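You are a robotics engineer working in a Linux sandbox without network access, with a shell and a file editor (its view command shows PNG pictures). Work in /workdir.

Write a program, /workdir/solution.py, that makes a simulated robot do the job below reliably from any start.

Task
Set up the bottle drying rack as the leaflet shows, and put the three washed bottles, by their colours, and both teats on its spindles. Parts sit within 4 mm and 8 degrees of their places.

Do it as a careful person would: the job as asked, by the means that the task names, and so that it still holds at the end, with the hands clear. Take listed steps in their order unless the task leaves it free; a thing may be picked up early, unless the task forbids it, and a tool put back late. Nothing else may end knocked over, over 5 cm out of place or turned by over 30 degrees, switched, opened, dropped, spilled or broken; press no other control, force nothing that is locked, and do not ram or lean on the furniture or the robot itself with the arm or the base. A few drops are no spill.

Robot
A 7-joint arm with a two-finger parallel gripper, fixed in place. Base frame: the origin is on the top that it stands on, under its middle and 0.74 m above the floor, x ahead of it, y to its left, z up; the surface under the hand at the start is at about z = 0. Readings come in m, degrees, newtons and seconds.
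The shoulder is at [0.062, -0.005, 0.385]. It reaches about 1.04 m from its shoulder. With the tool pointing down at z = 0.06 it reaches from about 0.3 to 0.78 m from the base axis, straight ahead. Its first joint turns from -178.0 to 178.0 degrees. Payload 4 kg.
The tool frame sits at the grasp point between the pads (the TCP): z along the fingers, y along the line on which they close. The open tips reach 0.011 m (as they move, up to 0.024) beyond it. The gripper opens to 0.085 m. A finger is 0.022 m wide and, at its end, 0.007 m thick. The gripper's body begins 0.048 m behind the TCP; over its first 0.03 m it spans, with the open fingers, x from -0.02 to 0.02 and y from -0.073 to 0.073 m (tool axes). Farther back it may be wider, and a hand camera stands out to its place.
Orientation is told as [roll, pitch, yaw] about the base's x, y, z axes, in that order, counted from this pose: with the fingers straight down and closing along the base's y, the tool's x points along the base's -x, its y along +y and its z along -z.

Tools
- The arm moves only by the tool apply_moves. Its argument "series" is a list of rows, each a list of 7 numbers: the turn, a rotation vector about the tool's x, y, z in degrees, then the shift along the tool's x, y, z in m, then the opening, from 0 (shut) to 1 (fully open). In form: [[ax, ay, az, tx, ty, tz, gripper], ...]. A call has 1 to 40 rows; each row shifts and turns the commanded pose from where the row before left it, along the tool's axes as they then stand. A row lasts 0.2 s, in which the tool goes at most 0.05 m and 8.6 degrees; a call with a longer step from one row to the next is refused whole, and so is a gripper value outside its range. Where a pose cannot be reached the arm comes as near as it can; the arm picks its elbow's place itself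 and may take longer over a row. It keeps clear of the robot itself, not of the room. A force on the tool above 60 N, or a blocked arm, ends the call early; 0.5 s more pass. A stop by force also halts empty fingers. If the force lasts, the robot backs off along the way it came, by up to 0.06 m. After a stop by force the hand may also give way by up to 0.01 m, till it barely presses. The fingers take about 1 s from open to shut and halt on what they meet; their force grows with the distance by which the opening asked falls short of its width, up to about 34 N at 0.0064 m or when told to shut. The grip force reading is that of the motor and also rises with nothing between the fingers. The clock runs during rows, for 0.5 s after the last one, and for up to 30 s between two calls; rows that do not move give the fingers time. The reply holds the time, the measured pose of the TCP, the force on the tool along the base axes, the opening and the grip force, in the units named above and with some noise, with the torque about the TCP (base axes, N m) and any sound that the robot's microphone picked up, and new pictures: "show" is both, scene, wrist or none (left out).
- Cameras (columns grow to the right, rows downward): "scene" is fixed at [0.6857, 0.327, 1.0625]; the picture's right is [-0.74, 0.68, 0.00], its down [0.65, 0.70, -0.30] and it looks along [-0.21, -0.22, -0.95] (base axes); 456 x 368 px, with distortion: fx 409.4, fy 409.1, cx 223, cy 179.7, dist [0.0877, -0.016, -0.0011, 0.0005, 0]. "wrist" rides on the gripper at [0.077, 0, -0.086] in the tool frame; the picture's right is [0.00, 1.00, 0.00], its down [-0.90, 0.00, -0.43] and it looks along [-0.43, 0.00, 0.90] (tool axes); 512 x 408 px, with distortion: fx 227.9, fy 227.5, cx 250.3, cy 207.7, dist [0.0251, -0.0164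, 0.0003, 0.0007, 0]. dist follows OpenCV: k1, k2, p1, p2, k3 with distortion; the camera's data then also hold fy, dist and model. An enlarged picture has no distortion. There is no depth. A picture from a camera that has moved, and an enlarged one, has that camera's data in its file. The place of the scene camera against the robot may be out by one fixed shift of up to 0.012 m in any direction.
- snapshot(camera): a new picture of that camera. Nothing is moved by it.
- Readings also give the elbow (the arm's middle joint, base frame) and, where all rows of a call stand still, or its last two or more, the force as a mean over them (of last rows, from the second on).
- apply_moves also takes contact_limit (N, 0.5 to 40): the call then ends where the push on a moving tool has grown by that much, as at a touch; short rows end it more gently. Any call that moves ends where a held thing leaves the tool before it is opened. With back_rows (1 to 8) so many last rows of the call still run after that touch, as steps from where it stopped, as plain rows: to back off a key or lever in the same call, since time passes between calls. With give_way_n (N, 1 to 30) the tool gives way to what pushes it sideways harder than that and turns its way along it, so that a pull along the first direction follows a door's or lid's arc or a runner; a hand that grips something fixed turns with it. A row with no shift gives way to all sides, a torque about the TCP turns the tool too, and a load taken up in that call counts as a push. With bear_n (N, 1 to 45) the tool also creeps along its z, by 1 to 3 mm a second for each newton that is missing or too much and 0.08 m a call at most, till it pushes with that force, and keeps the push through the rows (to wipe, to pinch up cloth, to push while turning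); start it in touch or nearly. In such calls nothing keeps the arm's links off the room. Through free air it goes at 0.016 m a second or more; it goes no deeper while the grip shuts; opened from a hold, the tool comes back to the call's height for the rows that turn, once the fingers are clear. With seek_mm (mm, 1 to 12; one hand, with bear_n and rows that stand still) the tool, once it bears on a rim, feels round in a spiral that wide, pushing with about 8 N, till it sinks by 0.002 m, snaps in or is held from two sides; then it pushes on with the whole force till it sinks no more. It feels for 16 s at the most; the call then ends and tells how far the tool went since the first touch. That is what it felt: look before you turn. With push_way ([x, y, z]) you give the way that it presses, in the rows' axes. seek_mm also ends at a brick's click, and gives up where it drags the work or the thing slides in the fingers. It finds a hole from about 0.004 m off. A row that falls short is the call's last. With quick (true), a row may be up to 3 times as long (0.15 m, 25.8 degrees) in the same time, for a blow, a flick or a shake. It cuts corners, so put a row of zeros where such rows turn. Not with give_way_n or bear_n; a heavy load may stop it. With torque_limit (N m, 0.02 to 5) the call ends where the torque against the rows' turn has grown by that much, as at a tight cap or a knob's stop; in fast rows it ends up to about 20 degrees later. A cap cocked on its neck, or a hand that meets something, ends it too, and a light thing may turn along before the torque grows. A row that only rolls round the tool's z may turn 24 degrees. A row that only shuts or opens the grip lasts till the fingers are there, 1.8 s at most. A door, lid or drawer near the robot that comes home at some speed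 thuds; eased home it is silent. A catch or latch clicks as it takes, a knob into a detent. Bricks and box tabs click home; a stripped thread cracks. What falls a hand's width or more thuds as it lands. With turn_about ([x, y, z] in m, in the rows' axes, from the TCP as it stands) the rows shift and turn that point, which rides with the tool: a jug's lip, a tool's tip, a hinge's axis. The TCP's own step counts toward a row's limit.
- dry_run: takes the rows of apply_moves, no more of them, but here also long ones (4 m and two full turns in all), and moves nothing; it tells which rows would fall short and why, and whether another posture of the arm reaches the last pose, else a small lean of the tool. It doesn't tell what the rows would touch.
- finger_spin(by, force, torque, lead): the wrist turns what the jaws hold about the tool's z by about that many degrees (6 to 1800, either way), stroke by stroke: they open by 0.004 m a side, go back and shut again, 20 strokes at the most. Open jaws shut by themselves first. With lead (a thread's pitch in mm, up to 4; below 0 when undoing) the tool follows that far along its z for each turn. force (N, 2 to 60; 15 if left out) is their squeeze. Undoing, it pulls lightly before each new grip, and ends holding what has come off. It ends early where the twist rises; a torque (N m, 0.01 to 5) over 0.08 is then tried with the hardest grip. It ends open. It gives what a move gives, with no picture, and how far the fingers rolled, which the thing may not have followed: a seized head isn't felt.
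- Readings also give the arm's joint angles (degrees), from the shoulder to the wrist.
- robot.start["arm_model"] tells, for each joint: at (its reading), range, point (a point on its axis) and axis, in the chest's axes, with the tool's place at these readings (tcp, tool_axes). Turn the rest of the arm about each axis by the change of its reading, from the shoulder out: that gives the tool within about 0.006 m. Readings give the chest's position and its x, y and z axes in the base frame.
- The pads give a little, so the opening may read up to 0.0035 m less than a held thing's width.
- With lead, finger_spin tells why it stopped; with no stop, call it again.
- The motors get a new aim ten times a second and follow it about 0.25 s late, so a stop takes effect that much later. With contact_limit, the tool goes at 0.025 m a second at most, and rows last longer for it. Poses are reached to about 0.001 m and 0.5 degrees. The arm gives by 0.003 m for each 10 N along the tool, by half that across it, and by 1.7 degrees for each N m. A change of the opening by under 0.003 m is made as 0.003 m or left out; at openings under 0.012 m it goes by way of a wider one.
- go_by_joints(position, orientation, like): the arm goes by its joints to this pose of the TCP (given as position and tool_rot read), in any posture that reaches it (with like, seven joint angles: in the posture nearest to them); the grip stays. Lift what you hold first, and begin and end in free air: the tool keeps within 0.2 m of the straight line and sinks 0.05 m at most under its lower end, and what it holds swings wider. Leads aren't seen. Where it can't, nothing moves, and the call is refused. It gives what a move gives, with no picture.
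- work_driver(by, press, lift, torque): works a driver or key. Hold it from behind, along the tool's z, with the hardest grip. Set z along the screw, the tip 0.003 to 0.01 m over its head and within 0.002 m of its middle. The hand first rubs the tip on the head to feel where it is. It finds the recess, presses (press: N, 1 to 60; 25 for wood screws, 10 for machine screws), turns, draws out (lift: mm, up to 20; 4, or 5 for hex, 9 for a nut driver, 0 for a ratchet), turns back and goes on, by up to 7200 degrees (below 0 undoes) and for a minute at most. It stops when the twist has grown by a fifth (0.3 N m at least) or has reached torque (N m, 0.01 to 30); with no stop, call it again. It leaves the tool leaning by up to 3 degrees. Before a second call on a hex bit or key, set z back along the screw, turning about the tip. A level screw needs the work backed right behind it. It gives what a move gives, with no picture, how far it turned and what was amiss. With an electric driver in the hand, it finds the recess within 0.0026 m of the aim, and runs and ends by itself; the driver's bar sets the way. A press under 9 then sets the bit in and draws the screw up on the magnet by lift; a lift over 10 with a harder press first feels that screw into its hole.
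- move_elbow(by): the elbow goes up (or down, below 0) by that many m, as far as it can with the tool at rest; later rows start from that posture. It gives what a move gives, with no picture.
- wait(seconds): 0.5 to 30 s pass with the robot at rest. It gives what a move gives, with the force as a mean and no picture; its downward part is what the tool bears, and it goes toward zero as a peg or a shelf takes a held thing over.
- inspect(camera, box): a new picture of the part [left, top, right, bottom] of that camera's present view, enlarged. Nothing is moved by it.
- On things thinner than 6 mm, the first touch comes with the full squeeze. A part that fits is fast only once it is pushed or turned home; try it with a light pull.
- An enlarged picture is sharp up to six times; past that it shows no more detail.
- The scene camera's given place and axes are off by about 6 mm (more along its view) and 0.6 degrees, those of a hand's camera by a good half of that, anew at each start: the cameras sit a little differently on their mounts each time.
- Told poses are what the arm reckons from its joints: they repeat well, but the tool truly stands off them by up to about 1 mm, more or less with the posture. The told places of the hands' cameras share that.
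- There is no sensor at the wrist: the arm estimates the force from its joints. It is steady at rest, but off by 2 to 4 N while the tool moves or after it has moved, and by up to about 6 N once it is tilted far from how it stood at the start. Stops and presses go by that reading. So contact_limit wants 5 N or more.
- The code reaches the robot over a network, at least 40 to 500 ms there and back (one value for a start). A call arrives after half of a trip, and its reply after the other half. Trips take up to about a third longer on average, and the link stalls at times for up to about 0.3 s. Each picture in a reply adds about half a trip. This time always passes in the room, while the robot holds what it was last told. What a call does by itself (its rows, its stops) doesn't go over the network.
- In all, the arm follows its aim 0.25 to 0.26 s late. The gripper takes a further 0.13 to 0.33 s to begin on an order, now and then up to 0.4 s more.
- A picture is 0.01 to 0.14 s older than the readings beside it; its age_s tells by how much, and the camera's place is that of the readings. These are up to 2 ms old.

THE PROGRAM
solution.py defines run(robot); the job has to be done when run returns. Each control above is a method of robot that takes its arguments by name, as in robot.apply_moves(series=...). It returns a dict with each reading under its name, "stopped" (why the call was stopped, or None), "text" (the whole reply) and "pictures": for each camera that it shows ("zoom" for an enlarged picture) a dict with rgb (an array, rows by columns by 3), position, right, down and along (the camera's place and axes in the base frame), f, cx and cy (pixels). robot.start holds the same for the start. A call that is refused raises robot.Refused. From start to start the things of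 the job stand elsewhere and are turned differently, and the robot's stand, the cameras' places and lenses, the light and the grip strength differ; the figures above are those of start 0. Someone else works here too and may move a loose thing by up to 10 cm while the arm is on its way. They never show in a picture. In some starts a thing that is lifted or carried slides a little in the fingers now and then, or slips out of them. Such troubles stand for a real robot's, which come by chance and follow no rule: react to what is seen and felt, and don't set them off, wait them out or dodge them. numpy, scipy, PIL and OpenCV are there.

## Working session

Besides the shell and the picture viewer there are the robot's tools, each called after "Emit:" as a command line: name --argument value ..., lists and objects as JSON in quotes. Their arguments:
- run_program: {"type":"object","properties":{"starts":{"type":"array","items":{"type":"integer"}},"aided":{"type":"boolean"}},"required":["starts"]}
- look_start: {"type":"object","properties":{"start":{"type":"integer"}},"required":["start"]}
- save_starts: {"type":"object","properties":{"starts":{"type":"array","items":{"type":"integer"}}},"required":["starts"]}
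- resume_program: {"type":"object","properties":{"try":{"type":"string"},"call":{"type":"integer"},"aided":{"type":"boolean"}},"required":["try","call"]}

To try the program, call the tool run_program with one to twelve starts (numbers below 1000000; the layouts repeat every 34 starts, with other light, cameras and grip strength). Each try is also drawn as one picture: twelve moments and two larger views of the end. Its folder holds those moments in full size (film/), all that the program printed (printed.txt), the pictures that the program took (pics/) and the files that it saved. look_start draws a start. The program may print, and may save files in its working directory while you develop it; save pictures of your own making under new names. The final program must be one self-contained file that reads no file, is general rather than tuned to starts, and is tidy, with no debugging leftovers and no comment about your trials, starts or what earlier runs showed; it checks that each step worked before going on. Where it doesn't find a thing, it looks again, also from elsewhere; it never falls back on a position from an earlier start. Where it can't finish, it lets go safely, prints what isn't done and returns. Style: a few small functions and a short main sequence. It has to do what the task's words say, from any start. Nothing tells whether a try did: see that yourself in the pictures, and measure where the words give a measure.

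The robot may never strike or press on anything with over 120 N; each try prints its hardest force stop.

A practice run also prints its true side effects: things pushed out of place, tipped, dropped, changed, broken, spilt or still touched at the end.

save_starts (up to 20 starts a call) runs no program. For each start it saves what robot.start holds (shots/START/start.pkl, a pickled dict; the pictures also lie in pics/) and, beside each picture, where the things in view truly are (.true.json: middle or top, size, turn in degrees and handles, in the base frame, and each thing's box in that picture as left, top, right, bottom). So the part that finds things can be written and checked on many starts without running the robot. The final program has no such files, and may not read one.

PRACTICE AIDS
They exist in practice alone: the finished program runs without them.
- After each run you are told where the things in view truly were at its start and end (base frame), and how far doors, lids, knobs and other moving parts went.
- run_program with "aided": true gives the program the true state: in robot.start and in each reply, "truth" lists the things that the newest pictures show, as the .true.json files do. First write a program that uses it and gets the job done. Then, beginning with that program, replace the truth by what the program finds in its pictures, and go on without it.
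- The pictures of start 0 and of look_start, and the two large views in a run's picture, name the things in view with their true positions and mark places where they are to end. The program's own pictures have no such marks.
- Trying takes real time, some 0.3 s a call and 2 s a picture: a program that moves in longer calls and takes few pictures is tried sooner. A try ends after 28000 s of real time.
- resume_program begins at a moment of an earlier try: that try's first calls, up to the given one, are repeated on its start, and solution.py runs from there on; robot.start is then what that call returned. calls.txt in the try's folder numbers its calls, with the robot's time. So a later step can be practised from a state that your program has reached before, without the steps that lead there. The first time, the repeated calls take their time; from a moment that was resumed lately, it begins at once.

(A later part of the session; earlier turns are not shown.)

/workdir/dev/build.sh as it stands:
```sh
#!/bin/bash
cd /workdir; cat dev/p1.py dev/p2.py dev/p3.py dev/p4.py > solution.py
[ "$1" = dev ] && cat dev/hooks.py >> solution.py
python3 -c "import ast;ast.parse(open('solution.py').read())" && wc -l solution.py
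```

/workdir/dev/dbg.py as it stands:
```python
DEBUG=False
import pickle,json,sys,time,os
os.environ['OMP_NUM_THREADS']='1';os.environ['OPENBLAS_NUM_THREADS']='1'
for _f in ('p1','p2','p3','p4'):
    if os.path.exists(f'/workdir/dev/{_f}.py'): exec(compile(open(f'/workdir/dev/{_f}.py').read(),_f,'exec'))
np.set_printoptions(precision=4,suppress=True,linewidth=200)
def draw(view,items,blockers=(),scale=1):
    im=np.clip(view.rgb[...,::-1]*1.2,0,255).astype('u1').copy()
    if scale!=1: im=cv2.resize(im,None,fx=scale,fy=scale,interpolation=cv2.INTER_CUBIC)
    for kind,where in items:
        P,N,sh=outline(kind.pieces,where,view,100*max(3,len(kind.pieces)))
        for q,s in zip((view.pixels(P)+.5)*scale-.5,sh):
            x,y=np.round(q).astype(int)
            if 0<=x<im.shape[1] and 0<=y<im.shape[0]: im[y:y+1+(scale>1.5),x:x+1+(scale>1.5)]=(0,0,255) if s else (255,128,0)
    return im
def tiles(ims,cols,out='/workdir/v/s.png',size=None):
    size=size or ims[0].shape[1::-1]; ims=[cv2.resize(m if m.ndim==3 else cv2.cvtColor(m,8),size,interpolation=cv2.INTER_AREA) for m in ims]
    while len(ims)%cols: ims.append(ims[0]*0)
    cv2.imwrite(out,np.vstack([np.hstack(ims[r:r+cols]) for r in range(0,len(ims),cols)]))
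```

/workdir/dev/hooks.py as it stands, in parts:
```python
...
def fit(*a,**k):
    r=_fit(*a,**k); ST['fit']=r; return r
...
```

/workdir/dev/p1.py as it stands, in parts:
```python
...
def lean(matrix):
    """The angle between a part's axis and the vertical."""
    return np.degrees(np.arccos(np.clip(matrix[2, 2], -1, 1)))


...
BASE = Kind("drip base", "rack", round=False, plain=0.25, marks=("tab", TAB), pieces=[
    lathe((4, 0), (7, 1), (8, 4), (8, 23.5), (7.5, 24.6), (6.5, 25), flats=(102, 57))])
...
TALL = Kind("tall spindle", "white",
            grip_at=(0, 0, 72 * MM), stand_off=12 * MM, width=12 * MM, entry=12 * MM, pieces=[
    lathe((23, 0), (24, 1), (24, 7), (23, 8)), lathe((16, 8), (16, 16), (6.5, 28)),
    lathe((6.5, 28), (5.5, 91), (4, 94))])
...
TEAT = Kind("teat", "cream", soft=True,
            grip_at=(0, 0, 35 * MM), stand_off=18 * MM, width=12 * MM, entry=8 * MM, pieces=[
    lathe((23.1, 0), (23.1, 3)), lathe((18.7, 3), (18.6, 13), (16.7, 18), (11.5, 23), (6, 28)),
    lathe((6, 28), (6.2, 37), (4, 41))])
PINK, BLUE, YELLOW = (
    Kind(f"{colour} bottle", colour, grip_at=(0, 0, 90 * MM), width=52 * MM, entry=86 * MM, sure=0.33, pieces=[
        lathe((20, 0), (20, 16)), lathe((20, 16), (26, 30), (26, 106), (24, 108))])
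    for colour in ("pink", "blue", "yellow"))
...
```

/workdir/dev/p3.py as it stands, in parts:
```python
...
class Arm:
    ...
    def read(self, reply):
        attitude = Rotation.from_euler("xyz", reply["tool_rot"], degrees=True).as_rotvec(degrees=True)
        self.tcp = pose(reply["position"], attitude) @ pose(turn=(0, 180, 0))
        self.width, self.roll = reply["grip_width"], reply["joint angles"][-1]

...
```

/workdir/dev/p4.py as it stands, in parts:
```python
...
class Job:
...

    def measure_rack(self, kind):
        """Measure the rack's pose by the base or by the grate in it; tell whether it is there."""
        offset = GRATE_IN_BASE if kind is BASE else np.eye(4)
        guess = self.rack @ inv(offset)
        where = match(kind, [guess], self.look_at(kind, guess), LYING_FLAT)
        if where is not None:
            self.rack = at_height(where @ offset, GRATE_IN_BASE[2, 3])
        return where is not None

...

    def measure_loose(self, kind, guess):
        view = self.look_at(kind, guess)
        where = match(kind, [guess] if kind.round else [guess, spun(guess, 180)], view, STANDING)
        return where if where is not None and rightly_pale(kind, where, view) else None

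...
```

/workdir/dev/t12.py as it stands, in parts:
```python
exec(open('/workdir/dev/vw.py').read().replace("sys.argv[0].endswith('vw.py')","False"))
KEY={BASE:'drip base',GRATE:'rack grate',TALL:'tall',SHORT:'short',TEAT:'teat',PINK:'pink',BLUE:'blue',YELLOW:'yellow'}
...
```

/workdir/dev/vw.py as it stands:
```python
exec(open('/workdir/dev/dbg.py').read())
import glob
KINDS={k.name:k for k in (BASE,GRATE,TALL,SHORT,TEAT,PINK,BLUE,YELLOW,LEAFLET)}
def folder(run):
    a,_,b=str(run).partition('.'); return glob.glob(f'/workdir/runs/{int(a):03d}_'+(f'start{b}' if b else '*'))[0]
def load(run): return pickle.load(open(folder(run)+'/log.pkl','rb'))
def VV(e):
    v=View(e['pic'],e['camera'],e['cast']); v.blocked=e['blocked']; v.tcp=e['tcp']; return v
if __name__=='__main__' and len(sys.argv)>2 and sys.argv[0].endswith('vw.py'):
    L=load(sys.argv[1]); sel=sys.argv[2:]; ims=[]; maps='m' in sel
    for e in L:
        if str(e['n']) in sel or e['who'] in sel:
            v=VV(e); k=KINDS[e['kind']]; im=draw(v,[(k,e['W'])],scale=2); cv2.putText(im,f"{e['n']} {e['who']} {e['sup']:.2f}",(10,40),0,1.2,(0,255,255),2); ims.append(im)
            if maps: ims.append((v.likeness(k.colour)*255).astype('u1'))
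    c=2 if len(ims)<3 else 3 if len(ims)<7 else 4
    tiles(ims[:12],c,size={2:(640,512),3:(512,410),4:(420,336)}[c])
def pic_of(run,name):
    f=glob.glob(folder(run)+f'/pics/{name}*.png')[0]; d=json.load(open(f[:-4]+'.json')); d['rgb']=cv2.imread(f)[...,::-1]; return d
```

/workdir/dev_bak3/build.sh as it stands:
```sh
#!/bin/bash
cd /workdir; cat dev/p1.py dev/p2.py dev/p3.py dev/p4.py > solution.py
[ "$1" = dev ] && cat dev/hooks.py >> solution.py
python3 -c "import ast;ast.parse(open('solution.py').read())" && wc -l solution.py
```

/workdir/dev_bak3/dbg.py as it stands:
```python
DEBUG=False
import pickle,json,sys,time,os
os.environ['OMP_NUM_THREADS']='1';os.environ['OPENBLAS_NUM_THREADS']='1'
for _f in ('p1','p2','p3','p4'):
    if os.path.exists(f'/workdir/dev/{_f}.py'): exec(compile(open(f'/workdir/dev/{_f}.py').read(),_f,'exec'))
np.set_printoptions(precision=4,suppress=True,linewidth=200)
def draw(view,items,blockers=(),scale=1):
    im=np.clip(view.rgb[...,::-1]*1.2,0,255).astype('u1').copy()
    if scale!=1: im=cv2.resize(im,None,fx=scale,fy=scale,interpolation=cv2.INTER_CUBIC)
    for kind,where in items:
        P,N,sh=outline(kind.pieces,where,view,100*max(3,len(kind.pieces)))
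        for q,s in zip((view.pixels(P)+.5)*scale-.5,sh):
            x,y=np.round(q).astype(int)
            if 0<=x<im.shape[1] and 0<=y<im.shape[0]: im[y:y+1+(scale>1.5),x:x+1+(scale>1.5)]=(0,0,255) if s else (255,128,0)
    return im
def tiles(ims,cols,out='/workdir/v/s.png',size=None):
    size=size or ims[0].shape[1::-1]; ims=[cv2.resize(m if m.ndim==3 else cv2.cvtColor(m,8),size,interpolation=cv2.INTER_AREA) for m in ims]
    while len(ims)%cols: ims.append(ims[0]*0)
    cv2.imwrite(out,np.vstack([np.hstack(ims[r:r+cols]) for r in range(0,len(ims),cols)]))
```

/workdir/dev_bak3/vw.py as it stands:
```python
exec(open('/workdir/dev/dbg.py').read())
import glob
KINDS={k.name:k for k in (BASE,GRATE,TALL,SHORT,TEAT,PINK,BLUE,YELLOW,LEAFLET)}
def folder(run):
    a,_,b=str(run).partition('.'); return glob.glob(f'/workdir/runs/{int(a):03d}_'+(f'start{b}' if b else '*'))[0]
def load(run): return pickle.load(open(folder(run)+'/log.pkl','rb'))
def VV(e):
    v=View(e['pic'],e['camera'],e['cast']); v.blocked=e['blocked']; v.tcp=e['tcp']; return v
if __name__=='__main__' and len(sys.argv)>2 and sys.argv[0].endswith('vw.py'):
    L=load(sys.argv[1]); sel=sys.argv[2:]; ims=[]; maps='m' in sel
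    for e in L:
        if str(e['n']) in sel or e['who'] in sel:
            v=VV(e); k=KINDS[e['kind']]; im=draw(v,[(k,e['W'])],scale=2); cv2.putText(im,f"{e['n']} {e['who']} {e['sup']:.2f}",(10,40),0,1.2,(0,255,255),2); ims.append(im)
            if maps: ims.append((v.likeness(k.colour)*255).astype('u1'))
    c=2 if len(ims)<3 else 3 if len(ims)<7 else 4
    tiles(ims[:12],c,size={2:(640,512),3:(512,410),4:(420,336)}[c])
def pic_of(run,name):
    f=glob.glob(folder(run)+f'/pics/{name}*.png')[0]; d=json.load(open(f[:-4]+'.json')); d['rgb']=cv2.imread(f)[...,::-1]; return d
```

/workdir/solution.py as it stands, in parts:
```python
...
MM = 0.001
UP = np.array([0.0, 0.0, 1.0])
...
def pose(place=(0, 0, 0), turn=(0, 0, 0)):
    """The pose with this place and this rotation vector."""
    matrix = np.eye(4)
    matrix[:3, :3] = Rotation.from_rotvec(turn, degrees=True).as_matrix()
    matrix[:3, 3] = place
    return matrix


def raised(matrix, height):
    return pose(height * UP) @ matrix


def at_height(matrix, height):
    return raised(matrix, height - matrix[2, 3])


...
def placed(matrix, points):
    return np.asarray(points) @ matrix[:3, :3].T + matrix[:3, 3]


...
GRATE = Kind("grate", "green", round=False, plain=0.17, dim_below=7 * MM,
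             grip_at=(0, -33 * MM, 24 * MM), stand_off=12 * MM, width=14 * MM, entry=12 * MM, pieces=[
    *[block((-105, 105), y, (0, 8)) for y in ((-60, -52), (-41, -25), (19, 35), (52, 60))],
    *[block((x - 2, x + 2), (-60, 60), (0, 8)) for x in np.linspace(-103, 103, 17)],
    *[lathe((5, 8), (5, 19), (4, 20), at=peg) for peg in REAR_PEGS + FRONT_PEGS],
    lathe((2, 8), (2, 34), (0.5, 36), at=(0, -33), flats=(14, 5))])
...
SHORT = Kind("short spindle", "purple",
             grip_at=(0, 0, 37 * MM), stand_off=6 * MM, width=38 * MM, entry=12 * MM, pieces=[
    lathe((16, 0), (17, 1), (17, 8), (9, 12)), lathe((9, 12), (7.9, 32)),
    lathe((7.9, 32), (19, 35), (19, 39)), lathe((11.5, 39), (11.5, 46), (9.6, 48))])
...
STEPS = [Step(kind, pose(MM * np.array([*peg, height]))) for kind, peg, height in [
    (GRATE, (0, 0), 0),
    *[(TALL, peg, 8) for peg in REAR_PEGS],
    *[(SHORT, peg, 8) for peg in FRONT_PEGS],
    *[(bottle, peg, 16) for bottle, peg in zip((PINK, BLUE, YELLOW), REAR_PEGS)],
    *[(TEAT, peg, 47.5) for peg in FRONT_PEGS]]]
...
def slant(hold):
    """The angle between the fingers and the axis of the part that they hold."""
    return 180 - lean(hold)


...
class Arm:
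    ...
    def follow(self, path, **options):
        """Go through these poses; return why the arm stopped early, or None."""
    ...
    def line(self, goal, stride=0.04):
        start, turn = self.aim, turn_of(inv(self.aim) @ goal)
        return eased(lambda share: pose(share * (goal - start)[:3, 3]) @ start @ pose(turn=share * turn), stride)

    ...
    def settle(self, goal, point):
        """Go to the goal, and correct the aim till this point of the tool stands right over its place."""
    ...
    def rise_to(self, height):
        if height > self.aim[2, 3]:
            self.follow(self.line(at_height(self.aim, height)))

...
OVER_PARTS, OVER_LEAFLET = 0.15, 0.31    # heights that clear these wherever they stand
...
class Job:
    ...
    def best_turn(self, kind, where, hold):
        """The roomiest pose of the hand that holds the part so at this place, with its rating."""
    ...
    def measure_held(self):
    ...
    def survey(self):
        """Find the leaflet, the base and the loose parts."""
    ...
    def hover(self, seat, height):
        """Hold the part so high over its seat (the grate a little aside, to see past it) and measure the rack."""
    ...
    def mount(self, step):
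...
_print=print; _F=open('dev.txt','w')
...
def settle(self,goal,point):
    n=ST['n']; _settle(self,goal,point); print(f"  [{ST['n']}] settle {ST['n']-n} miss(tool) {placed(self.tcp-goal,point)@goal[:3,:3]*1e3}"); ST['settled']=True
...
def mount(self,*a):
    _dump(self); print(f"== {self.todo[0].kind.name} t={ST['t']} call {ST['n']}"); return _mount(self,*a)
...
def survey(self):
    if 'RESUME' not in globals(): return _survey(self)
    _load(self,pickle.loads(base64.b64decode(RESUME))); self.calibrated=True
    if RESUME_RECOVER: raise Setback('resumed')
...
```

View /workdir/v/s.png

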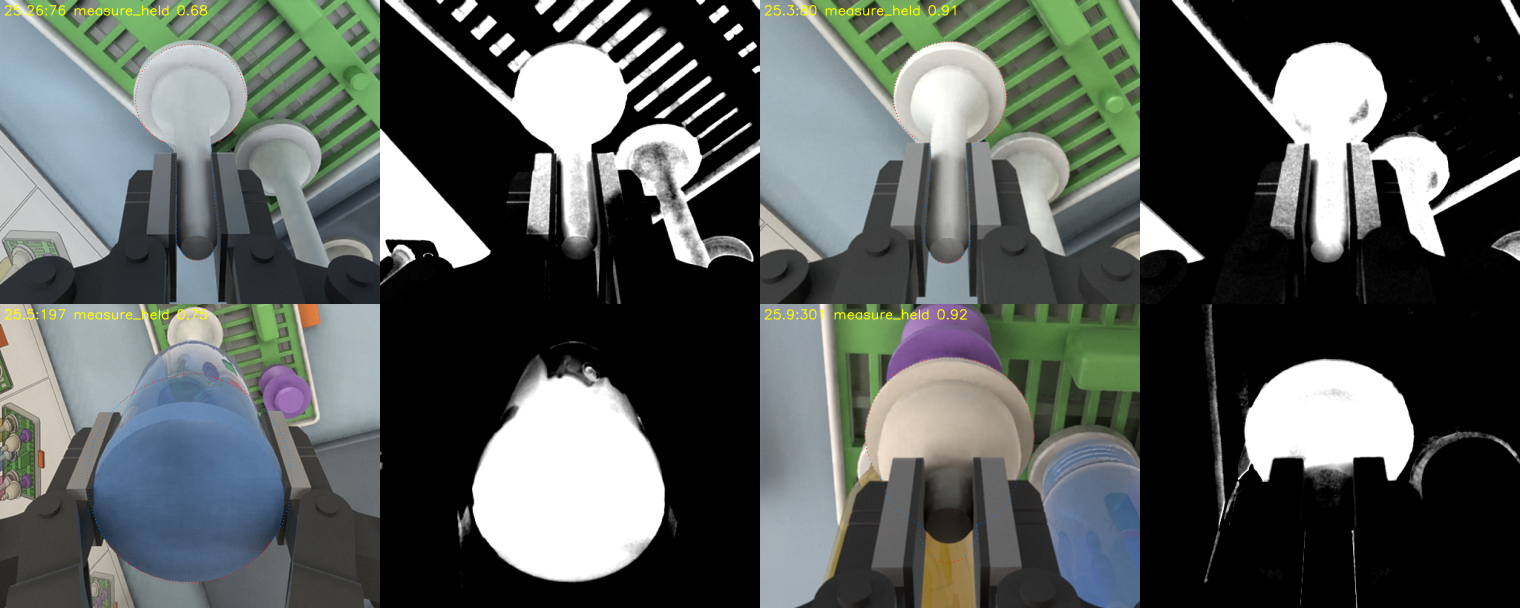

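```bash
cd /workdir; cat > dev/x8.py <<'EOF'

def strat(arm,name,goal,kind,point):
    top=arm.aim; c=placed(top,point)
    def at(z,a): return pose(c,a*UP)@pose(-c)@at_height(top,z)
    z0=top[2,3]; zg=goal[2,3]; ze=zg+kind.entry
    if name=='A': arm.follow(arm.line(at_height(top,zg-3*MM),1.17*MM),contact_limit=9)
    if name=='B': arm.follow(arm.line(at_height(top,zg-3*MM),3.5*MM),contact_limit=10)
    if name=='C': arm.follow([at(z,a) for z,a in zip(np.linspace(z0,zg-3*MM,19)[1:],np.r_[np.zeros(4),np.cumsum([4,4,4,-4,-4,-4,-4,-4,-4,4,4,4,0,0])])],contact_limit=20)
    if name=='D':
        arm.follow([at(z,0) for z in np.linspace(z0,ze-3*MM,5)[1:]]+[at(ze-4*MM,a) for a in (6,12,6,0,-6,-12,-6,0,6,12,6,0,-6,-12,-6,0)])
        arm.follow(arm.line(at_height(arm.aim,zg-3*MM),2*MM),contact_limit=9)
_put=Job.put
def put(self,kind,seat):
    if kind is GRATE: return _put(self,kind,seat)
    _,goal=self.best_turn(kind,self.rack@seat,self.held[1]); seat=inv(self.rack)@goal@self.held[1]
    self.hover(seat,OVER_PARTS-(self.rack@seat)[2,3]); res={n:'' for n in 'ABCD'}
    for i,off in enumerate((0,.6,-.6,1.2,-1.2,1.8,-1.8,2.4,-2.4)):
        for n in 'ABCD':
            self.hover(seat,kind.entry+0.022)
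            if kind is SHORT or (i==0 and n=='A'):
                global IN_HAND
                IN_HAND=(3*MM,1*MM,3*MM,.2,6 if kind is SHORT else 1,.3); self.measure_held()
            goal=self.rack@seat@inv(self.held[1])@pose((off*MM,0,0))
            self.arm.settle(raised(goal,kind.entry+6*MM),self.held[1][:3,3]); strat(self.arm,n,goal,kind,self.held[1][:3,3])
            left=(self.arm.tcp[2,3]-goal[2,3])*1e3; res[n]+=f" {off:+.1f}:"+('IN' if left<4.5 else f'{left:.0f}')
            self.arm.rise_to(goal[2,3]+kind.entry+.01)
    for n in res: _print(kind.name[:5],n,*sorted(res[n].split(),key=lambda s:float(s.split(':')[0])))
    _print('slant',slant(self.held[1])); _put(self,kind,seat)
Job.put=put
def work(self):
    self.survey(); self.mount(STEPS[0]); self.mount(STEPS[2]); self.mount(STEPS[4])
Job.work=work
def _run(robot): Job(robot).work()
_p2=print
def print(*a):
    if not str(a[0]).startswith('slide'): _p2(*a)
EOF
bash dev/build.sh dev; cat dev/x8.py >> solution.py
```

```text
1111 solution.py
```

Emit:
run_program --starts '[3,11,7]' --aided true

```text
start 3: the program ran to its end; ended at 907 s after 632 calls; force stops 0; side effects: none; picture: runs/026_start3/film.png
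truly, at the start (base frame, m): white drip base middle [0.448, -0.356, 0.013], turned -2.0 degrees; green rack grate middle [0.139, -0.36, 0.022], turned 90.0 degrees; tall white spindle middle [0.634, -0.436, 0.051], turned 0.0 degrees; tall white spindle middle [0.634, -0.36, 0.051], turned 0.0 degrees; tall white spindle middle [0.634, -0.284, 0.051], turned 0.0 degrees; short purple spindle middle [0.255, -0.446, 0.028], turned 0.0 degrees; short purple spindle middle [0.255, -0.392, 0.028], turned 0.0 degrees; washed pink bottle middle [0.839, -0.399, 0.054], turned -11.0 degrees; washed blue bottle middle [0.727, -0.284, 0.058], turned 0.0 degrees; washed yellow bottle middle [0.727, -0.436, 0.058], turned 0.0 degrees; washed silicone teat middle [0.255, -0.336, 0.025], turned 0.0 degrees; washed silicone teat middle [0.255, -0.276, 0.025], turned 0.0 degrees; bottle rack leaflet middle [0.542, -0.071, 0.133], turned -2.0 degrees; washed bottle tray middle [0.682, -0.36, 0.007], turned 0.0 degrees
truly, at the end (base frame, m): white drip base middle [0.431, -0.373, 0.013], turned 5.0 degrees; green rack grate middle [0.431, -0.363, 0.031], turned 5.0 degrees; tall white spindle middle [0.428, -0.336, 0.068], turned 30.0 degrees; tall white spindle middle [0.634, -0.36, 0.051], turned 0.0 degrees; tall white spindle middle [0.634, -0.284, 0.051], turned 0.0 degrees; short purple spindle middle [0.255, -0.446, 0.028], turned 0.0 degrees; short purple spindle middle [0.373, -0.401, 0.045], turned -71.0 degrees; washed pink bottle middle [0.839, -0.399, 0.054], turned -11.0 degrees; washed blue bottle middle [0.727, -0.284, 0.058], turned 0.0 degrees; washed yellow bottle middle [0.727, -0.436, 0.058], turned 0.0 degrees; washed silicone teat middle [0.255, -0.336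, 0.025], turned 0.0 degrees; washed silicone teat middle [0.255, -0.276, 0.025], turned 0.0 degrees; grate tray middle [0.183, -0.36, 0.007], turned 0.0 degrees; washed bottle tray middle [0.682, -0.36, 0.007], turned 0.0 degrees; bottle rack leaflet middle [0.542, -0.071, 0.133], turned -2.0 degrees
tall  A -2.4:13 -1.8:12 -1.2:IN -0.6:IN +0.0:12 +0.6:12 +1.2:IN +1.8:12 +2.4:11
tall  B -2.4:12 -1.8:12 -1.2:IN -0.6:IN +0.0:12 +0.6:12 +1.2:IN +1.8:IN +2.4:11
tall  C -2.4:IN -1.8:IN -1.2:IN -0.6:IN +0.0:12 +0.6:IN +1.2:IN +1.8:12 +2.4:11
tall  D -2.4:12 -1.8:IN -1.2:IN -0.6:IN +0.0:IN +0.6:IN +1.2:IN +1.8:IN +2.4:IN
slant 10.751454164395
short A -2.4:10 -1.8:IN -1.2:9 -0.6:9 +0.0:IN +0.6:9 +1.2:10 +1.8:11 +2.4:11
short B -2.4:10 -1.8:IN -1.2:10 -0.6:9 +0.0:IN +0.6:IN +1.2:9 +1.8:9 +2.4:11
short C -2.4:IN -1.8:IN -1.2:IN -0.6:IN +0.0:IN +0.6:IN +1.2:11 +1.8:11 +2.4:11
short D -2.4:IN -1.8:IN -1.2:IN -0.6:IN +0.0:IN +0.6:IN +1.2:IN +1.8:IN +2.4:11
slant 9.240800576013214
[632] end t 906.6 done 3 jams tall12@296 tall12@301 tall12@309 tall12@317

start 11: the program ran to its end; ended at 978 s after 628 calls; force stops 0; side effects: none; picture: runs/026_start11/film.png
truly, at the start (base frame, m): white drip base middle [0.494, -0.013, 0.013], turned 129.0 degrees; green rack grate middle [0.722, -0.213, 0.022], turned -135.0 degrees; tall white spindle middle [0.426, 0.191, 0.051], turned 135.0 degrees; tall white spindle middle [0.372, 0.137, 0.051], turned 135.0 degrees; tall white spindle middle [0.318, 0.084, 0.051], turned 135.0 degrees; short purple spindle middle [0.701, -0.07, 0.028], turned 135.0 degrees; short purple spindle middle [0.663, -0.108, 0.028], turned 135.0 degrees; washed pink bottle middle [0.306, 0.203, 0.058], turned 135.0 degrees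; washed blue bottle middle [0.17, 0.242, 0.054], turned -166.0 degrees; washed yellow bottle middle [0.287, 0.293, 0.054], turned 55.0 degrees; washed silicone teat middle [0.623, -0.148, 0.025], turned 135.0 degrees; washed silicone teat middle [0.581, -0.19, 0.025], turned 135.0 degrees; bottle rack leaflet middle [0.292, -0.261, 0.133], turned 136.0 degrees; grate tray middle [0.691, -0.181, 0.007], turned 135.0 degrees
truly, at the end (base frame, m): white drip base middle [0.487, -0.008, 0.013], turned 128.0 degrees; green rack grate middle [0.479, -0.014, 0.031], turned 128.0 degrees; tall white spindle middle [0.426, 0.191, 0.051], turned 135.0 degrees; tall white spindle middle [0.372, 0.137, 0.051], turned 135.0 degrees; tall white spindle middle [0.458, -0.031, 0.068], turned 176.0 degrees; short purple spindle middle [0.701, -0.07, 0.028], turned 135.0 degrees; short purple spindle middle [0.544, -0.043, 0.045], turned -27.0 degrees; washed pink bottle middle [0.306, 0.203, 0.058], turned 135.0 degrees; washed blue bottle middle [0.17, 0.242, 0.054], turned -166.0 degrees; washed yellow bottle middle [0.287, 0.293, 0.054], turned 55.0 degrees; washed silicone teat middle [0.623, -0.148, 0.025], turned 135.0 degrees; washed silicone teat middle [0.581, -0.19, 0.025], turned 135.0 degrees; grate tray middle [0.691, -0.181, 0.007], turned 135.0 degrees; washed bottle tray middle [0.338, 0.171, 0.007], turned 135.0 degrees; bottle rack leaflet middle [0.292, -0.261, 0.133], turned 136.0 degrees
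tall  A -2.4:6 -1.8:IN -1.2:IN -0.6:IN +0.0:IN +0.6:IN +1.2:IN +1.8:IN +2.4:15
tall  B -2.4:5 -1.8:IN -1.2:IN -0.6:IN +0.0:IN +0.6:IN +1.2:IN +1.8:14 +2.4:14
tall  C -2.4:5 -1.8:IN -1.2:IN -0.6:IN +0.0:IN +0.6:IN +1.2:IN +1.8:IN +2.4:IN
tall  D -2.4:5 -1.8:IN -1.2:IN -0.6:IN +0.0:IN +0.6:IN +1.2:IN +1.8:IN +2.4:IN
slant 0.5655466608361621
short A -2.4:14 -1.8:14 -1.2:IN -0.6:IN +0.0:IN +0.6:IN +1.2:9 +1.8:IN +2.4:8
short B -2.4:14 -1.8:14 -1.2:IN -0.6:IN +0.0:IN +0.6:10 +1.2:IN +1.8:IN +2.4:IN
short C -2.4:IN -1.8:IN -1.2:IN -0.6:IN +0.0:IN +0.6:9 +1.2:IN +1.8:IN +2.4:IN
short D -2.4:IN -1.8:IN -1.2:IN -0.6:IN +0.0:IN +0.6:10 +1.2:IN +1.8:IN +2.4:IN
slant 26.457629822450485
[628] end t 977.3 done 3 jams grate5@31 tall11@314

start 7: the program ran to its end; ended at 880 s after 574 calls; force stops 0; side effects: none; picture: runs/026_start7/film.png
truly, at the start (base frame, m): white drip base middle [0.39, -0.213, 0.013], turned -5.0 degrees; green rack grate middle [0.089, -0.26, 0.022], turned 90.0 degrees; tall white spindle middle [0.584, -0.336, 0.051], turned 0.0 degrees; tall white spindle middle [0.621, -0.256, 0.051], turned 93.0 degrees; tall white spindle middle [0.584, -0.184, 0.051], turned 0.0 degrees; short purple spindle middle [0.205, -0.346, 0.028], turned 0.0 degrees; short purple spindle middle [0.205, -0.292, 0.028], turned 0.0 degrees; washed pink bottle middle [0.808, -0.292, 0.054], turned -13.0 degrees; washed blue bottle middle [0.677, -0.184, 0.058], turned 0.0 degrees; washed yellow bottle middle [0.677, -0.336, 0.058], turned 0.0 degrees; washed silicone teat middle [0.205, -0.236, 0.025], turned 0.0 degrees; washed silicone teat middle [0.205, -0.176, 0.025], turned 0.0 degrees; grate tray middle [0.133, -0.26, 0.007], turned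 0.0 degrees
truly, at the end (base frame, m): white drip base middle [0.357, -0.211, 0.013], turned -1.0 degrees; green rack grate middle [0.359, -0.2, 0.031], turned -1.0 degrees; tall white spindle middle [0.584, -0.336, 0.051], turned 0.0 degrees; tall white spindle middle [0.359, -0.174, 0.068], turned -134.0 degrees; tall white spindle middle [0.584, -0.184, 0.051], turned 0.0 degrees; short purple spindle middle [0.203, -0.346, 0.028], turned 0.0 degrees; short purple spindle middle [0.296, -0.232, 0.045], turned -57.0 degrees; washed pink bottle middle [0.808, -0.292, 0.054], turned -13.0 degrees; washed blue bottle middle [0.677, -0.184, 0.058], turned 0.0 degrees; washed yellow bottle middle [0.677, -0.336, 0.058], turned 0.0 degrees; washed silicone teat middle [0.203, -0.236, 0.025], turned 0.0 degrees; washed silicone teat middle [0.203, -0.176, 0.025], turned 0.0 degrees; grate tray middle [0.131, -0.26, 0.007], turned 0.0 degrees; bottle rack leaflet middle [0.457, 0.042, 0.133], turned 12.0 degrees; washed bottle tray middle [0.632, -0.26, 0.007], turned 0.0 degrees
tall  A -2.4:12 -1.8:12 -1.2:12 -0.6:12 +0.0:IN +0.6:12 +1.2:IN +1.8:IN +2.4:12
tall  B -2.4:12 -1.8:12 -1.2:12 -0.6:12 +0.0:IN +0.6:IN +1.2:IN +1.8:IN +2.4:IN
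tall  C -2.4:12 -1.8:12 -1.2:12 -0.6:IN +0.0:IN +0.6:IN +1.2:IN +1.8:IN +2.4:IN
tall  D -2.4:12 -1.8:12 -1.2:12 -0.6:IN +0.0:IN +0.6:IN +1.2:IN +1.8:IN +2.4:IN
slant 5.970621771926659
short A -2.4:IN -1.8:IN -1.2:IN -0.6:IN +0.0:IN +0.6:IN +1.2:IN +1.8:IN +2.4:IN
short B -2.4:IN -1.8:IN -1.2:IN -0.6:IN +0.0:IN +0.6:IN +1.2:IN +1.8:IN +2.4:IN
short C -2.4:IN -1.8:IN -1.2:IN -0.6:IN +0.0:IN +0.6:IN +1.2:IN +1.8:IN +2.4:IN
short D -2.4:IN -1.8:IN -1.2:IN -0.6:IN +0.0:IN +0.6:IN +1.2:IN +1.8:IN +2.4:IN
slant 3.214574116484954
[574] end t 879.0 done 3 jams
```

```bash
cd /workdir; cat > dev/cases.py <<'EOF'
exec(open('/workdir/dev/vw.py').read().replace("sys.argv[0].endswith('vw.py')","False"))
KEY={BASE:'drip base',GRATE:'rack grate',TALL:'tall',SHORT:'short',TEAT:'teat',PINK:'pink',BLUE:'blue',YELLOW:'yellow'}
def truth_of(e,k,W):
    T=[t for t in e['truth'] if KEY[k] in t['name']]; c=placed(W,k.middle)
    return min(T,key=lambda t:norm(c-t['centre'])) if T else None
def first_held(runs,words):
    for f in sorted(sum([glob.glob(f'/workdir/runs/{r:03d}_*/log.pkl') for r in runs],[])):
        L=pickle.load(open(f,'rb')); fresh=False; off=np.zeros(3)
        for e in L:
            if e['who']=='measure_loose': fresh=True
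            if e['who']=='measure_rack' and e['kind']=='grate' and e['sup']>.6 and (t:=truth_of(e,GRATE,e['W'])): off=placed(e['W'],GRATE.middle)-t['centre']; off[2]=0
            if e['who']=='measure_held':
                if fresh and any(w in e['kind'] for w in words): e['run']=f.split('/')[-2][1:].replace('_start','.'); e['off']=off; yield e
                fresh=False
EOF
cat > dev/t14.py <<'EOF'
exec(open('/workdir/dev/cases.py').read())
from multiprocessing import Pool
C=[e for e in first_held((22,23,24,25),('bottle',)) if slant(inv(e['tcp'])@e['guess'])<14 or 1]
def one(i):
    e=C[i]; k=KINDS[e['kind']]; v=VV(e); t=truth_of(e,k,e['guess']); d=(t['centre']+e['off']-placed(e['guess'],k.middle))@v.tcp[:3,:3]*1e3
    out=f"{e['run']:6s}{e['n']:4d} {k.name[:4]} hold {slant(inv(v.tcp)@e['guess']):2.0f} true {t['tilt']:2d} dx {d[0]:4.1f} dz {d[2]:4.1f}"; errs=[]
    for dim in (-1,.04,.06):
        k.dim_below=dim; R=[]
        for a in (0,-7,7,-14,14):
            g=v.tcp@pose(turn=(0,a,0))@inv(v.tcp)@e['guess']; S=(3e-3,1e-3,5e-3,.2,3,.3)
            W,s=fit(k,g,v,S,v.tcp,reach=.008); W,s=fit(k,W,v,S,v.tcp,reach=.002); R.append((s,W))
        b=max(R,key=lambda r:r[0]); out+=f" | {R[0][0]:.2f} {lean(R[0][1]):4.1f} > {b[0]:.2f} {lean(b[1]):4.1f}"; errs+=[abs(lean(R[0][1])-t['tilt']),abs(lean(b[1])-t['tilt'])]
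    return out,errs
R=Pool(2).map(one,range(len(C)))
for o,er in R:
    if max(er)>3 or 'true  0' not in o and 'true  1' not in o: print(o)
print(len(R),(np.array([er for _,er in R])>3).sum(0))
EOF
time python3 dev/t14.py
```

```text
22.7   157 pink hold 26 true  0 dx  4.4 dz -0.5 | 0.97  0.8 > 0.98  5.6 | 1.00  0.7 > 1.00  0.7 | 1.00  0.3 > 1.00  0.3
22.7   177 blue hold  0 true  0 dx  4.6 dz -2.4 | 0.66  0.9 > 0.69 10.7 | 0.74  4.3 > 0.85  9.6 | 0.61  3.8 > 0.75  8.9
22.7   198 yell hold 10 true  0 dx  2.5 dz -0.3 | 0.76  0.3 > 0.76  0.3 | 0.65  0.2 > 0.79 15.7 | 0.65  0.2 > 0.83 15.9
23.11  160 pink hold  0 true  0 dx -0.6 dz -0.5 | 0.87  0.1 > 0.87  0.1 | 0.81  0.5 > 0.87  7.1 | 0.62  2.0 > 0.69 11.9
23.11  183 blue hold  0 true  0 dx -1.8 dz  0.5 | 0.83  1.4 > 0.83  1.4 | 0.76  3.3 > 0.80  8.3 | 0.62  1.9 > 0.70 12.8
23.11  205 yell hold  0 true  0 dx -2.4 dz -0.3 | 0.58  0.6 > 0.65  1.5 | 0.39  8.9 > 0.43 12.5 | 0.32  1.0 > 0.39 17.1
23.2   164 pink hold  0 true  0 dx  0.9 dz -0.3 | 0.84  0.6 > 0.84  0.6 | 0.58  6.2 > 0.59  5.9 | 0.40  1.9 > 0.40  4.6
23.2   184 blue hold 10 true  0 dx  0.2 dz -1.5 | 0.82  0.3 > 0.82  0.3 | 0.51  2.7 > 0.61 15.3 | 0.40  0.3 > 0.50  7.7
23.2   204 yell hold  0 true  0 dx  1.8 dz -1.2 | 0.56  0.3 > 0.59 14.2 | 0.46  5.4 > 0.53  6.4 | 0.34  1.6 > 0.38 11.5
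23.24  170 pink hold 34 true 10 dx -2.6 dz 11.5 | 1.00  4.1 > 1.00  4.1 | 0.99  4.7 > 1.00  8.4 | 0.99  4.8 > 1.00  8.4
23.24  218 blue hold 10 true  0 dx  1.0 dz  0.0 | 0.75  0.8 > 0.76  0.8 | 0.50  1.8 > 0.56  7.9 | 0.46  2.3 > 0.57 11.9
23.24  240 yell hold 18 true  0 dx  0.7 dz  0.3 | 0.77  1.0 > 0.95  6.0 | 0.78  6.5 > 0.89  9.3 | 0.78  8.8 > 0.78  8.9
23.5   174 pink hold 26 true  0 dx -0.6 dz -1.4 | 0.89  0.1 > 1.00  7.8 | 0.99  4.4 > 1.00  7.8 | 1.00  3.4 > 1.00  3.4
23.5   197 blue hold 10 true  0 dx  0.2 dz -0.2 | 0.64  0.3 > 0.72 15.1 | 0.82  1.6 > 0.83  0.9 | 0.65  2.5 > 0.76 11.9
23.5   217 yell hold 10 true  0 dx -0.2 dz -0.4 | 0.78  0.3 > 0.78  0.3 | 0.70  0.5 > 0.70  5.6 | 0.67  2.6 > 0.69  8.5
23.8   153 pink hold 10 true  0 dx  1.2 dz -0.7 | 0.91  0.3 > 0.91  0.3 | 0.72  0.5 > 0.86  5.2 | 0.62  1.1 > 0.69  2.8
23.8   176 blue hold 10 true  1 dx  1.4 dz -0.2 | 0.95  0.7 > 0.95  0.7 | 0.78  1.2 > 0.87 14.3 | 0.70  1.8 > 0.79 10.5
23.9   153 pink hold 10 true  0 dx  1.9 dz -0.5 | 0.92  0.2 > 0.92  0.4 | 0.85  2.4 > 0.86  3.1 | 0.69  1.4 > 0.79  4.5
23.9   173 blue hold  0 true  0 dx  2.0 dz -0.6 | 0.72  0.7 > 0.72  0.7 | 0.77  1.2 > 0.79  0.6 | 0.66  2.1 > 0.70  7.8
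23.9   194 yell hold 10 true  0 dx  2.5 dz -0.5 | 0.77  0.6 > 0.77  0.6 | 0.70  0.8 > 0.72 17.3 | 0.69  0.7 > 0.71  4.2
24.6   178 pink hold  0 true  0 dx  0.6 dz  0.9 | 0.86  0.1 > 0.86  0.1 | 0.83  5.4 > 0.89  8.0 | 0.66  4.8 > 0.67  9.0
24.6   201 blue hold  0 true  0 dx  1.7 dz -0.0 | 0.71  1.0 > 0.75  0.7 | 0.79  3.0 > 0.83  1.5 | 0.65  4.1 > 0.74  8.0
24.6   221 yell hold  0 true  0 dx  1.9 dz  0.0 | 0.71  0.1 > 0.71  0.1 | 0.68  4.6 > 0.73 18.5 | 0.61  3.4 > 0.63  8.9
24.8   157 pink hold 10 true  0 dx  2.2 dz  0.2 | 0.90  0.1 > 0.90  0.1 | 0.92  5.2 > 0.96  5.7 | 0.79  0.2 > 0.82  6.4
24.8   177 blue hold 10 true  0 dx  2.3 dz -0.5 | 0.94  0.4 > 0.95  0.4 | 0.84  1.1 > 0.85  1.2 | 0.72  2.6 > 0.77 11.2
24.8   211 yell hold  0 true  1 dx  2.0 dz -1.0 | 0.79  0.3 > 0.79  0.3 | 0.76  6.4 > 0.79  7.5 | 0.63  4.7 > 0.63  4.7
25.1   188 pink hold  0 true  0 dx  0.8 dz  0.1 | 0.89  0.5 > 0.91  0.4 | 0.65  2.7 > 0.65  2.7 | 0.45  3.2 > 0.52  7.8
25.1   210 blue hold 10 true  0 dx -0.3 dz  0.0 | 0.87  0.6 > 0.88  0.6 | 0.65  2.1 > 0.65  2.1 | 0.47  0.6 > 0.58 12.3
25.1   244 yell hold  0 true  0 dx -0.3 dz -0.9 | 0.67  0.5 > 0.67  0.6 | 0.42  3.6 > 0.45  9.1 | 0.32  3.9 > 0.34  5.4
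25.10  176 pink hold 10 true  0 dx -0.3 dz -0.4 | 0.92  0.8 > 0.92  0.8 | 0.73  2.3 > 0.74  2.8 | 0.50  0.3 > 0.65  6.1
25.10  199 blue hold 10 true  0 dx  0.3 dz -0.8 | 0.80  0.8 > 0.80  0.8 | 0.69  1.7 > 0.74 13.7 | 0.59  3.2 > 0.70 13.3
25.10  235 yell hold  0 true  0 dx -0.2 dz -0.7 | 0.81  0.2 > 0.81  0.2 | 0.81  4.5 > 0.83  8.3 | 0.63  3.8 > 0.79  8.8
25.13  162 pink hold  0 true  0 dx  1.0 dz -0.5 | 0.89  0.4 > 0.89  0.4 | 0.79  4.0 > 0.84  9.7 | 0.62  5.3 > 0.72  6.1
25.13  217 blue hold  0 true  0 dx  1.5 dz -0.1 | 0.64  1.5 > 0.67 14.2 | 0.79  0.5 > 0.79  0.5 | 0.64  3.3 > 0.66 11.7
25.13  238 yell hold  0 true  1 dx  1.2 dz  8.4 | 0.68  0.5 > 0.69  0.5 | 0.73  3.8 > 0.77  5.9 | 0.66  4.4 > 0.66  4.4
25.16  187 pink hold  0 true  0 dx  0.1 dz -0.0 | 0.87  0.1 > 0.87  0.1 | 0.80  5.5 > 0.88  6.7 | 0.65  3.2 > 0.72  8.2
25.16  207 blue hold  0 true  0 dx  0.9 dz -1.6 | 0.68  1.5 > 0.68  1.5 | 0.54  4.0 > 0.54  4.0 | 0.34  4.3 > 0.42 10.4
25.16  228 yell hold  0 true  0 dx -0.9 dz -0.7 | 0.65  1.0 > 0.65  1.0 | 0.59  8.2 > 0.61  8.7 | 0.47  7.0 > 0.47  7.0
25.17  177 blue hold  0 true  1 dx -0.4 dz -0.7 | 0.73  0.8 > 0.73  0.8 | 0.49  3.0 > 0.55  6.8 | 0.40  2.4 > 0.46  7.2
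25.17  218 yell hold  0 true  0 dx  0.8 dz -1.4 | 0.56  1.0 > 0.61 17.5 | 0.54 12.8 > 0.54 12.8 | 0.36  3.7 > 0.42 14.4
25.17  258 yell hold 10 true  0 dx  0.5 dz -0.9 | 0.73  0.6 > 0.73  0.6 | 0.46 12.2 > 0.57 17.4 | 0.41  2.9 > 0.48 10.5
25.24  170 pink hold  0 true  0 dx  0.3 dz  0.1 | 0.89  0.3 > 0.89  0.3 | 0.76  6.2 > 0.76  6.2 | 0.57  4.1 > 0.58  8.3
25.24  192 blue hold 10 true  0 dx -1.0 dz  0.7 | 0.75  0.3 > 0.76  0.3 | 0.56  1.0 > 0.59 12.4 | 0.51  3.2 > 0.56 14.5
25.24  227 yell hold  0 true  0 dx  0.2 dz  0.4 | 0.59  0.5 > 0.61  0.8 | 0.49  7.5 > 0.51  9.6 | 0.37  3.0 > 0.41  8.0
25.26  242 pink hold  0 true  0 dx -1.2 dz  3.2 | 0.74  0.5 > 0.74  0.5 | 0.75 10.6 > 0.82 12.1 | 0.58  3.4 > 0.61  3.9
25.26  265 blue hold 10 true  1 dx -5.1 dz 16.3 | 0.87  1.2 > 0.87  1.2 | 0.90  0.4 > 0.90  0.4 | 0.83  3.2 > 0.86  9.3
25.26  306 yell hold  0 true  0 dx  0.3 dz -1.7 | 0.47  0.3 > 0.52 14.1 | 0.40  6.7 > 0.43 13.7 | 0.00  0.2 > 0.31 14.4
25.5   174 pink hold  0 true  0 dx -0.5 dz  0.5 | 0.76  0.3 > 0.76  0.3 | 0.80  3.5 > 0.82  8.7 | 0.57  4.2 > 0.70 11.0
25.5   197 blue hold 10 true  0 dx  2.2 dz -2.4 | 0.66  0.4 > 0.75 14.6 | 0.78  0.4 > 0.81  9.7 | 0.67  0.6 > 0.73  8.8
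25.5   310 blue hold  0 true  1 dx  2.1 dz -1.9 | 0.72  0.6 > 0.72  0.6 | 0.70  3.1 > 0.75 12.6 | 0.55  3.0 > 0.61  1.7
25.5   333 yell hold 10 true  2 dx -5.3 dz 17.5 | 0.72  1.9 > 0.76  1.1 | 0.26 15.8 > 0.28 17.2 | 0.05  2.1 > 0.76  4.6
25.9   158 pink hold 10 true  0 dx  0.0 dz -0.5 | 0.92  0.3 > 0.92  0.3 | 0.95  2.9 > 0.97  2.2 | 0.81  2.1 > 0.85  3.3
25.9   181 blue hold  0 true  0 dx  0.8 dz -0.1 | 0.74  0.5 > 0.74  0.5 | 0.78  3.1 > 0.84 11.0 | 0.64  4.5 > 0.69  9.6
25.9   244 yell hold 10 true  0 dx  2.4 dz -0.2 | 0.78  0.4 > 0.78  0.4 | 0.80  2.1 > 0.80  2.1 | 0.68  1.6 > 0.73 17.3
55 [ 1 11 28 41 25 49]
real	0m9.442s
user	0m15.309s
sys	0m1.088s
```

```bash
cd /workdir; cat > dev/t15.py <<'EOF'
exec(open('/workdir/dev/cases.py').read())
from multiprocessing import Pool
C=list(first_held(eval(sys.argv[2]),sys.argv[1].split(',')))
def one(i):
    e=C[i]; k=KINDS[e['kind']]; v=VV(e); t=truth_of(e,k,e['guess']); f=lambda W:(placed(W,k.middle)-t['centre']-e['off'])@v.tcp[:3,:3]*1e3; d=-f(e['guess'])
    sq=np.linalg.svd(e['guess'][:3,:3])[1].min(); fr=v.tcp@np.diag([1,sq,1,1])
    out=f"{e['run']:6s}{e['n']:4d} {k.name[:4]} sq {sq:.2f} true {t['tilt']:2d} slid {d[0]:4.1f} {d[2]:4.1f}"; errs=[]; R=[]
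    for dz in (0,7,14):
        g=raised(e['guess'],-dz*MM); S=(3e-3,1e-3,3e-3,.2,1,.3)
        W,s=fit(k,g,v,S,fr); W,s=fit(k,W,v,S,fr,reach=.002); R.append((s,W)); out+=f" | {s:.2f} {f(W)[0]:4.1f} {f(W)[2]:4.1f}"
    b=max(R,key=lambda r:r[0])
    return out,[*f(R[0][1]),*f(b[1]),*d]
R=Pool(2).map(one,range(len(C)))
for o,er in R:
    if max(map(abs,er))>float(sys.argv[3]): print(o)
E=np.array([er for _,er in R]); print(len(R),'mean',E.mean(0).round(1),'std',E.std(0).round(1))
EOF
python3 dev/t15.py teat 22,23,24,25 2.5; python3 dev/t15.py bottle 22,23,24,25 3;  python3 dev/t15.py tall 22,23,24,25 2.5; python3 dev/t15.py short 22,23,24,25 2.5; python3 dev/t15.py grate 22,23,24,25 2.5
```

```text
22.7   262 teat sq 0.91 true  0 slid  0.6  1.5 | 0.90 -0.5  3.2 | 0.90 -0.5  3.1 | 0.89 -0.5  3.1
23.11  225 teat sq 0.87 true  0 slid -1.4  3.3 | 0.93  0.4 -2.0 | 0.93  0.3 -1.9 | 0.93  0.3 -1.9
23.2   270 teat sq 0.87 true  0 slid  0.0  0.5 | 0.93 -1.4  4.4 | 0.93 -1.5  4.5 | 0.93 -1.5  4.5
23.24  284 teat sq 0.87 true  0 slid  1.0  7.1 | 0.95  0.8 -3.5 | 0.95  0.8 -3.5 | 0.95  0.8 -3.5
23.5   240 teat sq 0.87 true  0 slid -2.3  1.2 | 0.91 -1.0  3.7 | 0.91 -1.0  3.6 | 0.91 -1.0  3.7
23.9   242 teat sq 0.84 true  0 slid  0.1  1.6 | 0.93 -1.3  2.7 | 0.93 -1.3  2.7 | 0.93 -1.3  2.7
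25.13  260 teat sq 0.80 true  0 slid  0.4  0.4 | 0.89 -0.9  5.1 | 0.89 -0.9  5.1 | 0.87 -1.0  5.1
25.13  281 teat sq 0.80 true  0 slid  0.4  1.1 | 0.88 -1.4  5.4 | 0.88 -1.4  5.4 | 0.89 -1.4  5.4
25.16  294 teat sq 0.72 true  1 slid -0.1  0.5 | 0.97  1.6 -6.8 | 0.97  1.6 -6.8 | 0.97  1.6 -6.8
25.24  248 teat sq 0.81 true  0 slid  0.2  2.5 | 0.95 -0.4  2.5 | 0.95 -0.4  2.5 | 0.95 -0.5  2.5
25.26  349 teat sq 0.80 true  0 slid -0.6  1.0 | 0.90  1.8 -3.8 | 0.90  1.7 -3.8 | 0.91  1.6 -3.6
25.5   366 teat sq 0.77 true  0 slid -2.0  0.3 | 0.95  2.1 -3.3 | 0.95  2.0 -3.3 | 0.95  2.0 -3.3
25.5   418 teat sq 0.77 true  0 slid -1.3  1.6 | 0.95  1.3 -5.1 | 0.95  1.3 -5.1 | 0.95  1.2 -5.1
25.9   265 teat sq 0.76 true  0 slid -0.6  0.8 | 0.95 -1.1  5.1 | 0.95 -1.1  5.1 | 0.95 -1.2  5.1
25.9   285 teat sq 0.74 true  0 slid  0.4  1.3 | 0.95  0.4 -3.0 | 0.95  0.4 -2.9 | 0.95  0.3 -2.9
32 mean [ 0.1  0.1  0.2  0.   0.1  0.3 -0.3  0.   1.2] std [0.9 0.5 3.  0.9 0.5 2.9 1.2 0.9 1.2]
22.7   157 pink sq 1.00 true  0 slid  4.4 -0.5 | 0.97 -1.9  0.0 | 0.97 -1.9  0.0 | 0.97 -1.9  0.0
22.7   177 blue sq 1.00 true  0 slid  4.6 -2.4 | 0.63 -0.8  0.7 | 0.66 -2.5  2.2 | 0.35 -2.9  8.1
23.24  170 pink sq 1.00 true 10 slid -2.6 11.5 | 0.76 -2.0 -6.8 | 1.00 -7.8 -1.7 | 1.00 -8.0 -1.8
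25.13  238 yell sq 1.00 true  1 slid  1.2  8.4 | 0.31  0.1 -4.7 | 0.69 -0.4  0.1 | 0.69 -0.5  0.2
25.26  242 pink sq 1.00 true  0 slid -1.2  3.2 | 0.74 -0.1  0.4 | 0.74 -0.1  0.4 | 0.76 -0.0  0.4
25.26  265 blue sq 1.00 true  1 slid -5.1 16.3 | 0.40  1.3 -7.8 | 0.87 -0.1 -0.4 | 0.87 -0.1 -0.4
25.5   333 yell sq 1.00 true  2 slid -5.3 17.5 | 0.30  5.0 -15.1 | 0.77 -0.6  0.1 | 0.77 -0.7  0.2
55 mean [-0.3 -0.1 -0.5 -0.7 -0.1  0.2  0.5  0.3  0.6] std [1.1 0.5 2.5 1.2 0.5 0.6 1.8 0.7 3.8]
22.24   47 tall sq 1.00 true  1 slid -1.5  4.0 | 0.83  0.4 -0.1 | 0.83  0.4 -0.1 | 0.83  0.4 -0.1
23.11   71 tall sq 1.00 true  0 slid -1.7  3.0 | 0.76 -2.2  2.7 | 0.75 -2.3  2.9 | 0.75 -2.5  3.2
23.11   96 tall sq 1.00 true  0 slid -2.6 -1.0 | 0.79  1.1  0.6 | 0.78  1.1  0.6 | 0.79  1.1  0.5
23.2    91 tall sq 1.00 true  0 slid  0.2 -1.5 | 0.62 -0.8 -3.1 | 0.63 -0.8 -2.9 | 0.54 -0.6 -1.1
24.8    45 tall sq 1.00 true  0 slid  2.9 -0.3 | 0.85 -0.2  0.1 | 0.85 -0.2  0.1 | 0.85 -0.2  0.1
25.26   71 tall sq 1.00 true  0 slid  0.6 -0.4 | 0.70 -4.2  4.7 | 0.70 -4.3  4.8 | 0.70 -4.3  4.8
62 mean [ 0.3  0.1  0.2  0.3  0.1  0.2  0.1  0.  -0.3] std [0.9 0.5 0.9 0.9 0.5 0.9 1.1 0.7 0.9]
24.8   111 shor sq 1.00 true  0 slid  2.6  0.3 | 0.99 -0.8 -0.2 | 0.99 -0.9 -0.2 | 0.99 -0.9 -0.2
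40 mean [-0.3  0.1  0.2 -0.3  0.1  0.2  0.1 -0.  -0. ] std [0.5 0.5 0.4 0.5 0.5 0.4 1.3 0.8 0.5]
25.13   25 grat sq 1.00 true  0 slid  1.3  4.6 | 0.99  0.1  0.4 | 0.99  0.1  0.4 | 0.99  0.1  0.4
25.17   28 grat sq 1.00 true  1 slid -0.6 10.0 | 0.99  0.5  1.0 | 0.99  0.5  1.1 | 0.98  0.5  1.1
25.24   26 grat sq 1.00 true  0 slid -1.5  7.5 | 0.99 -0.9  0.3 | 0.99 -0.9  0.3 | 0.99 -0.9  0.3
21 mean [-0.3 -0.3  0.9 -0.3 -0.3  0.9 -0.1  0.4  0.7] std [0.7 0.7 0.4 0.7 0.7 0.4 0.8 0.7 2.9]
```

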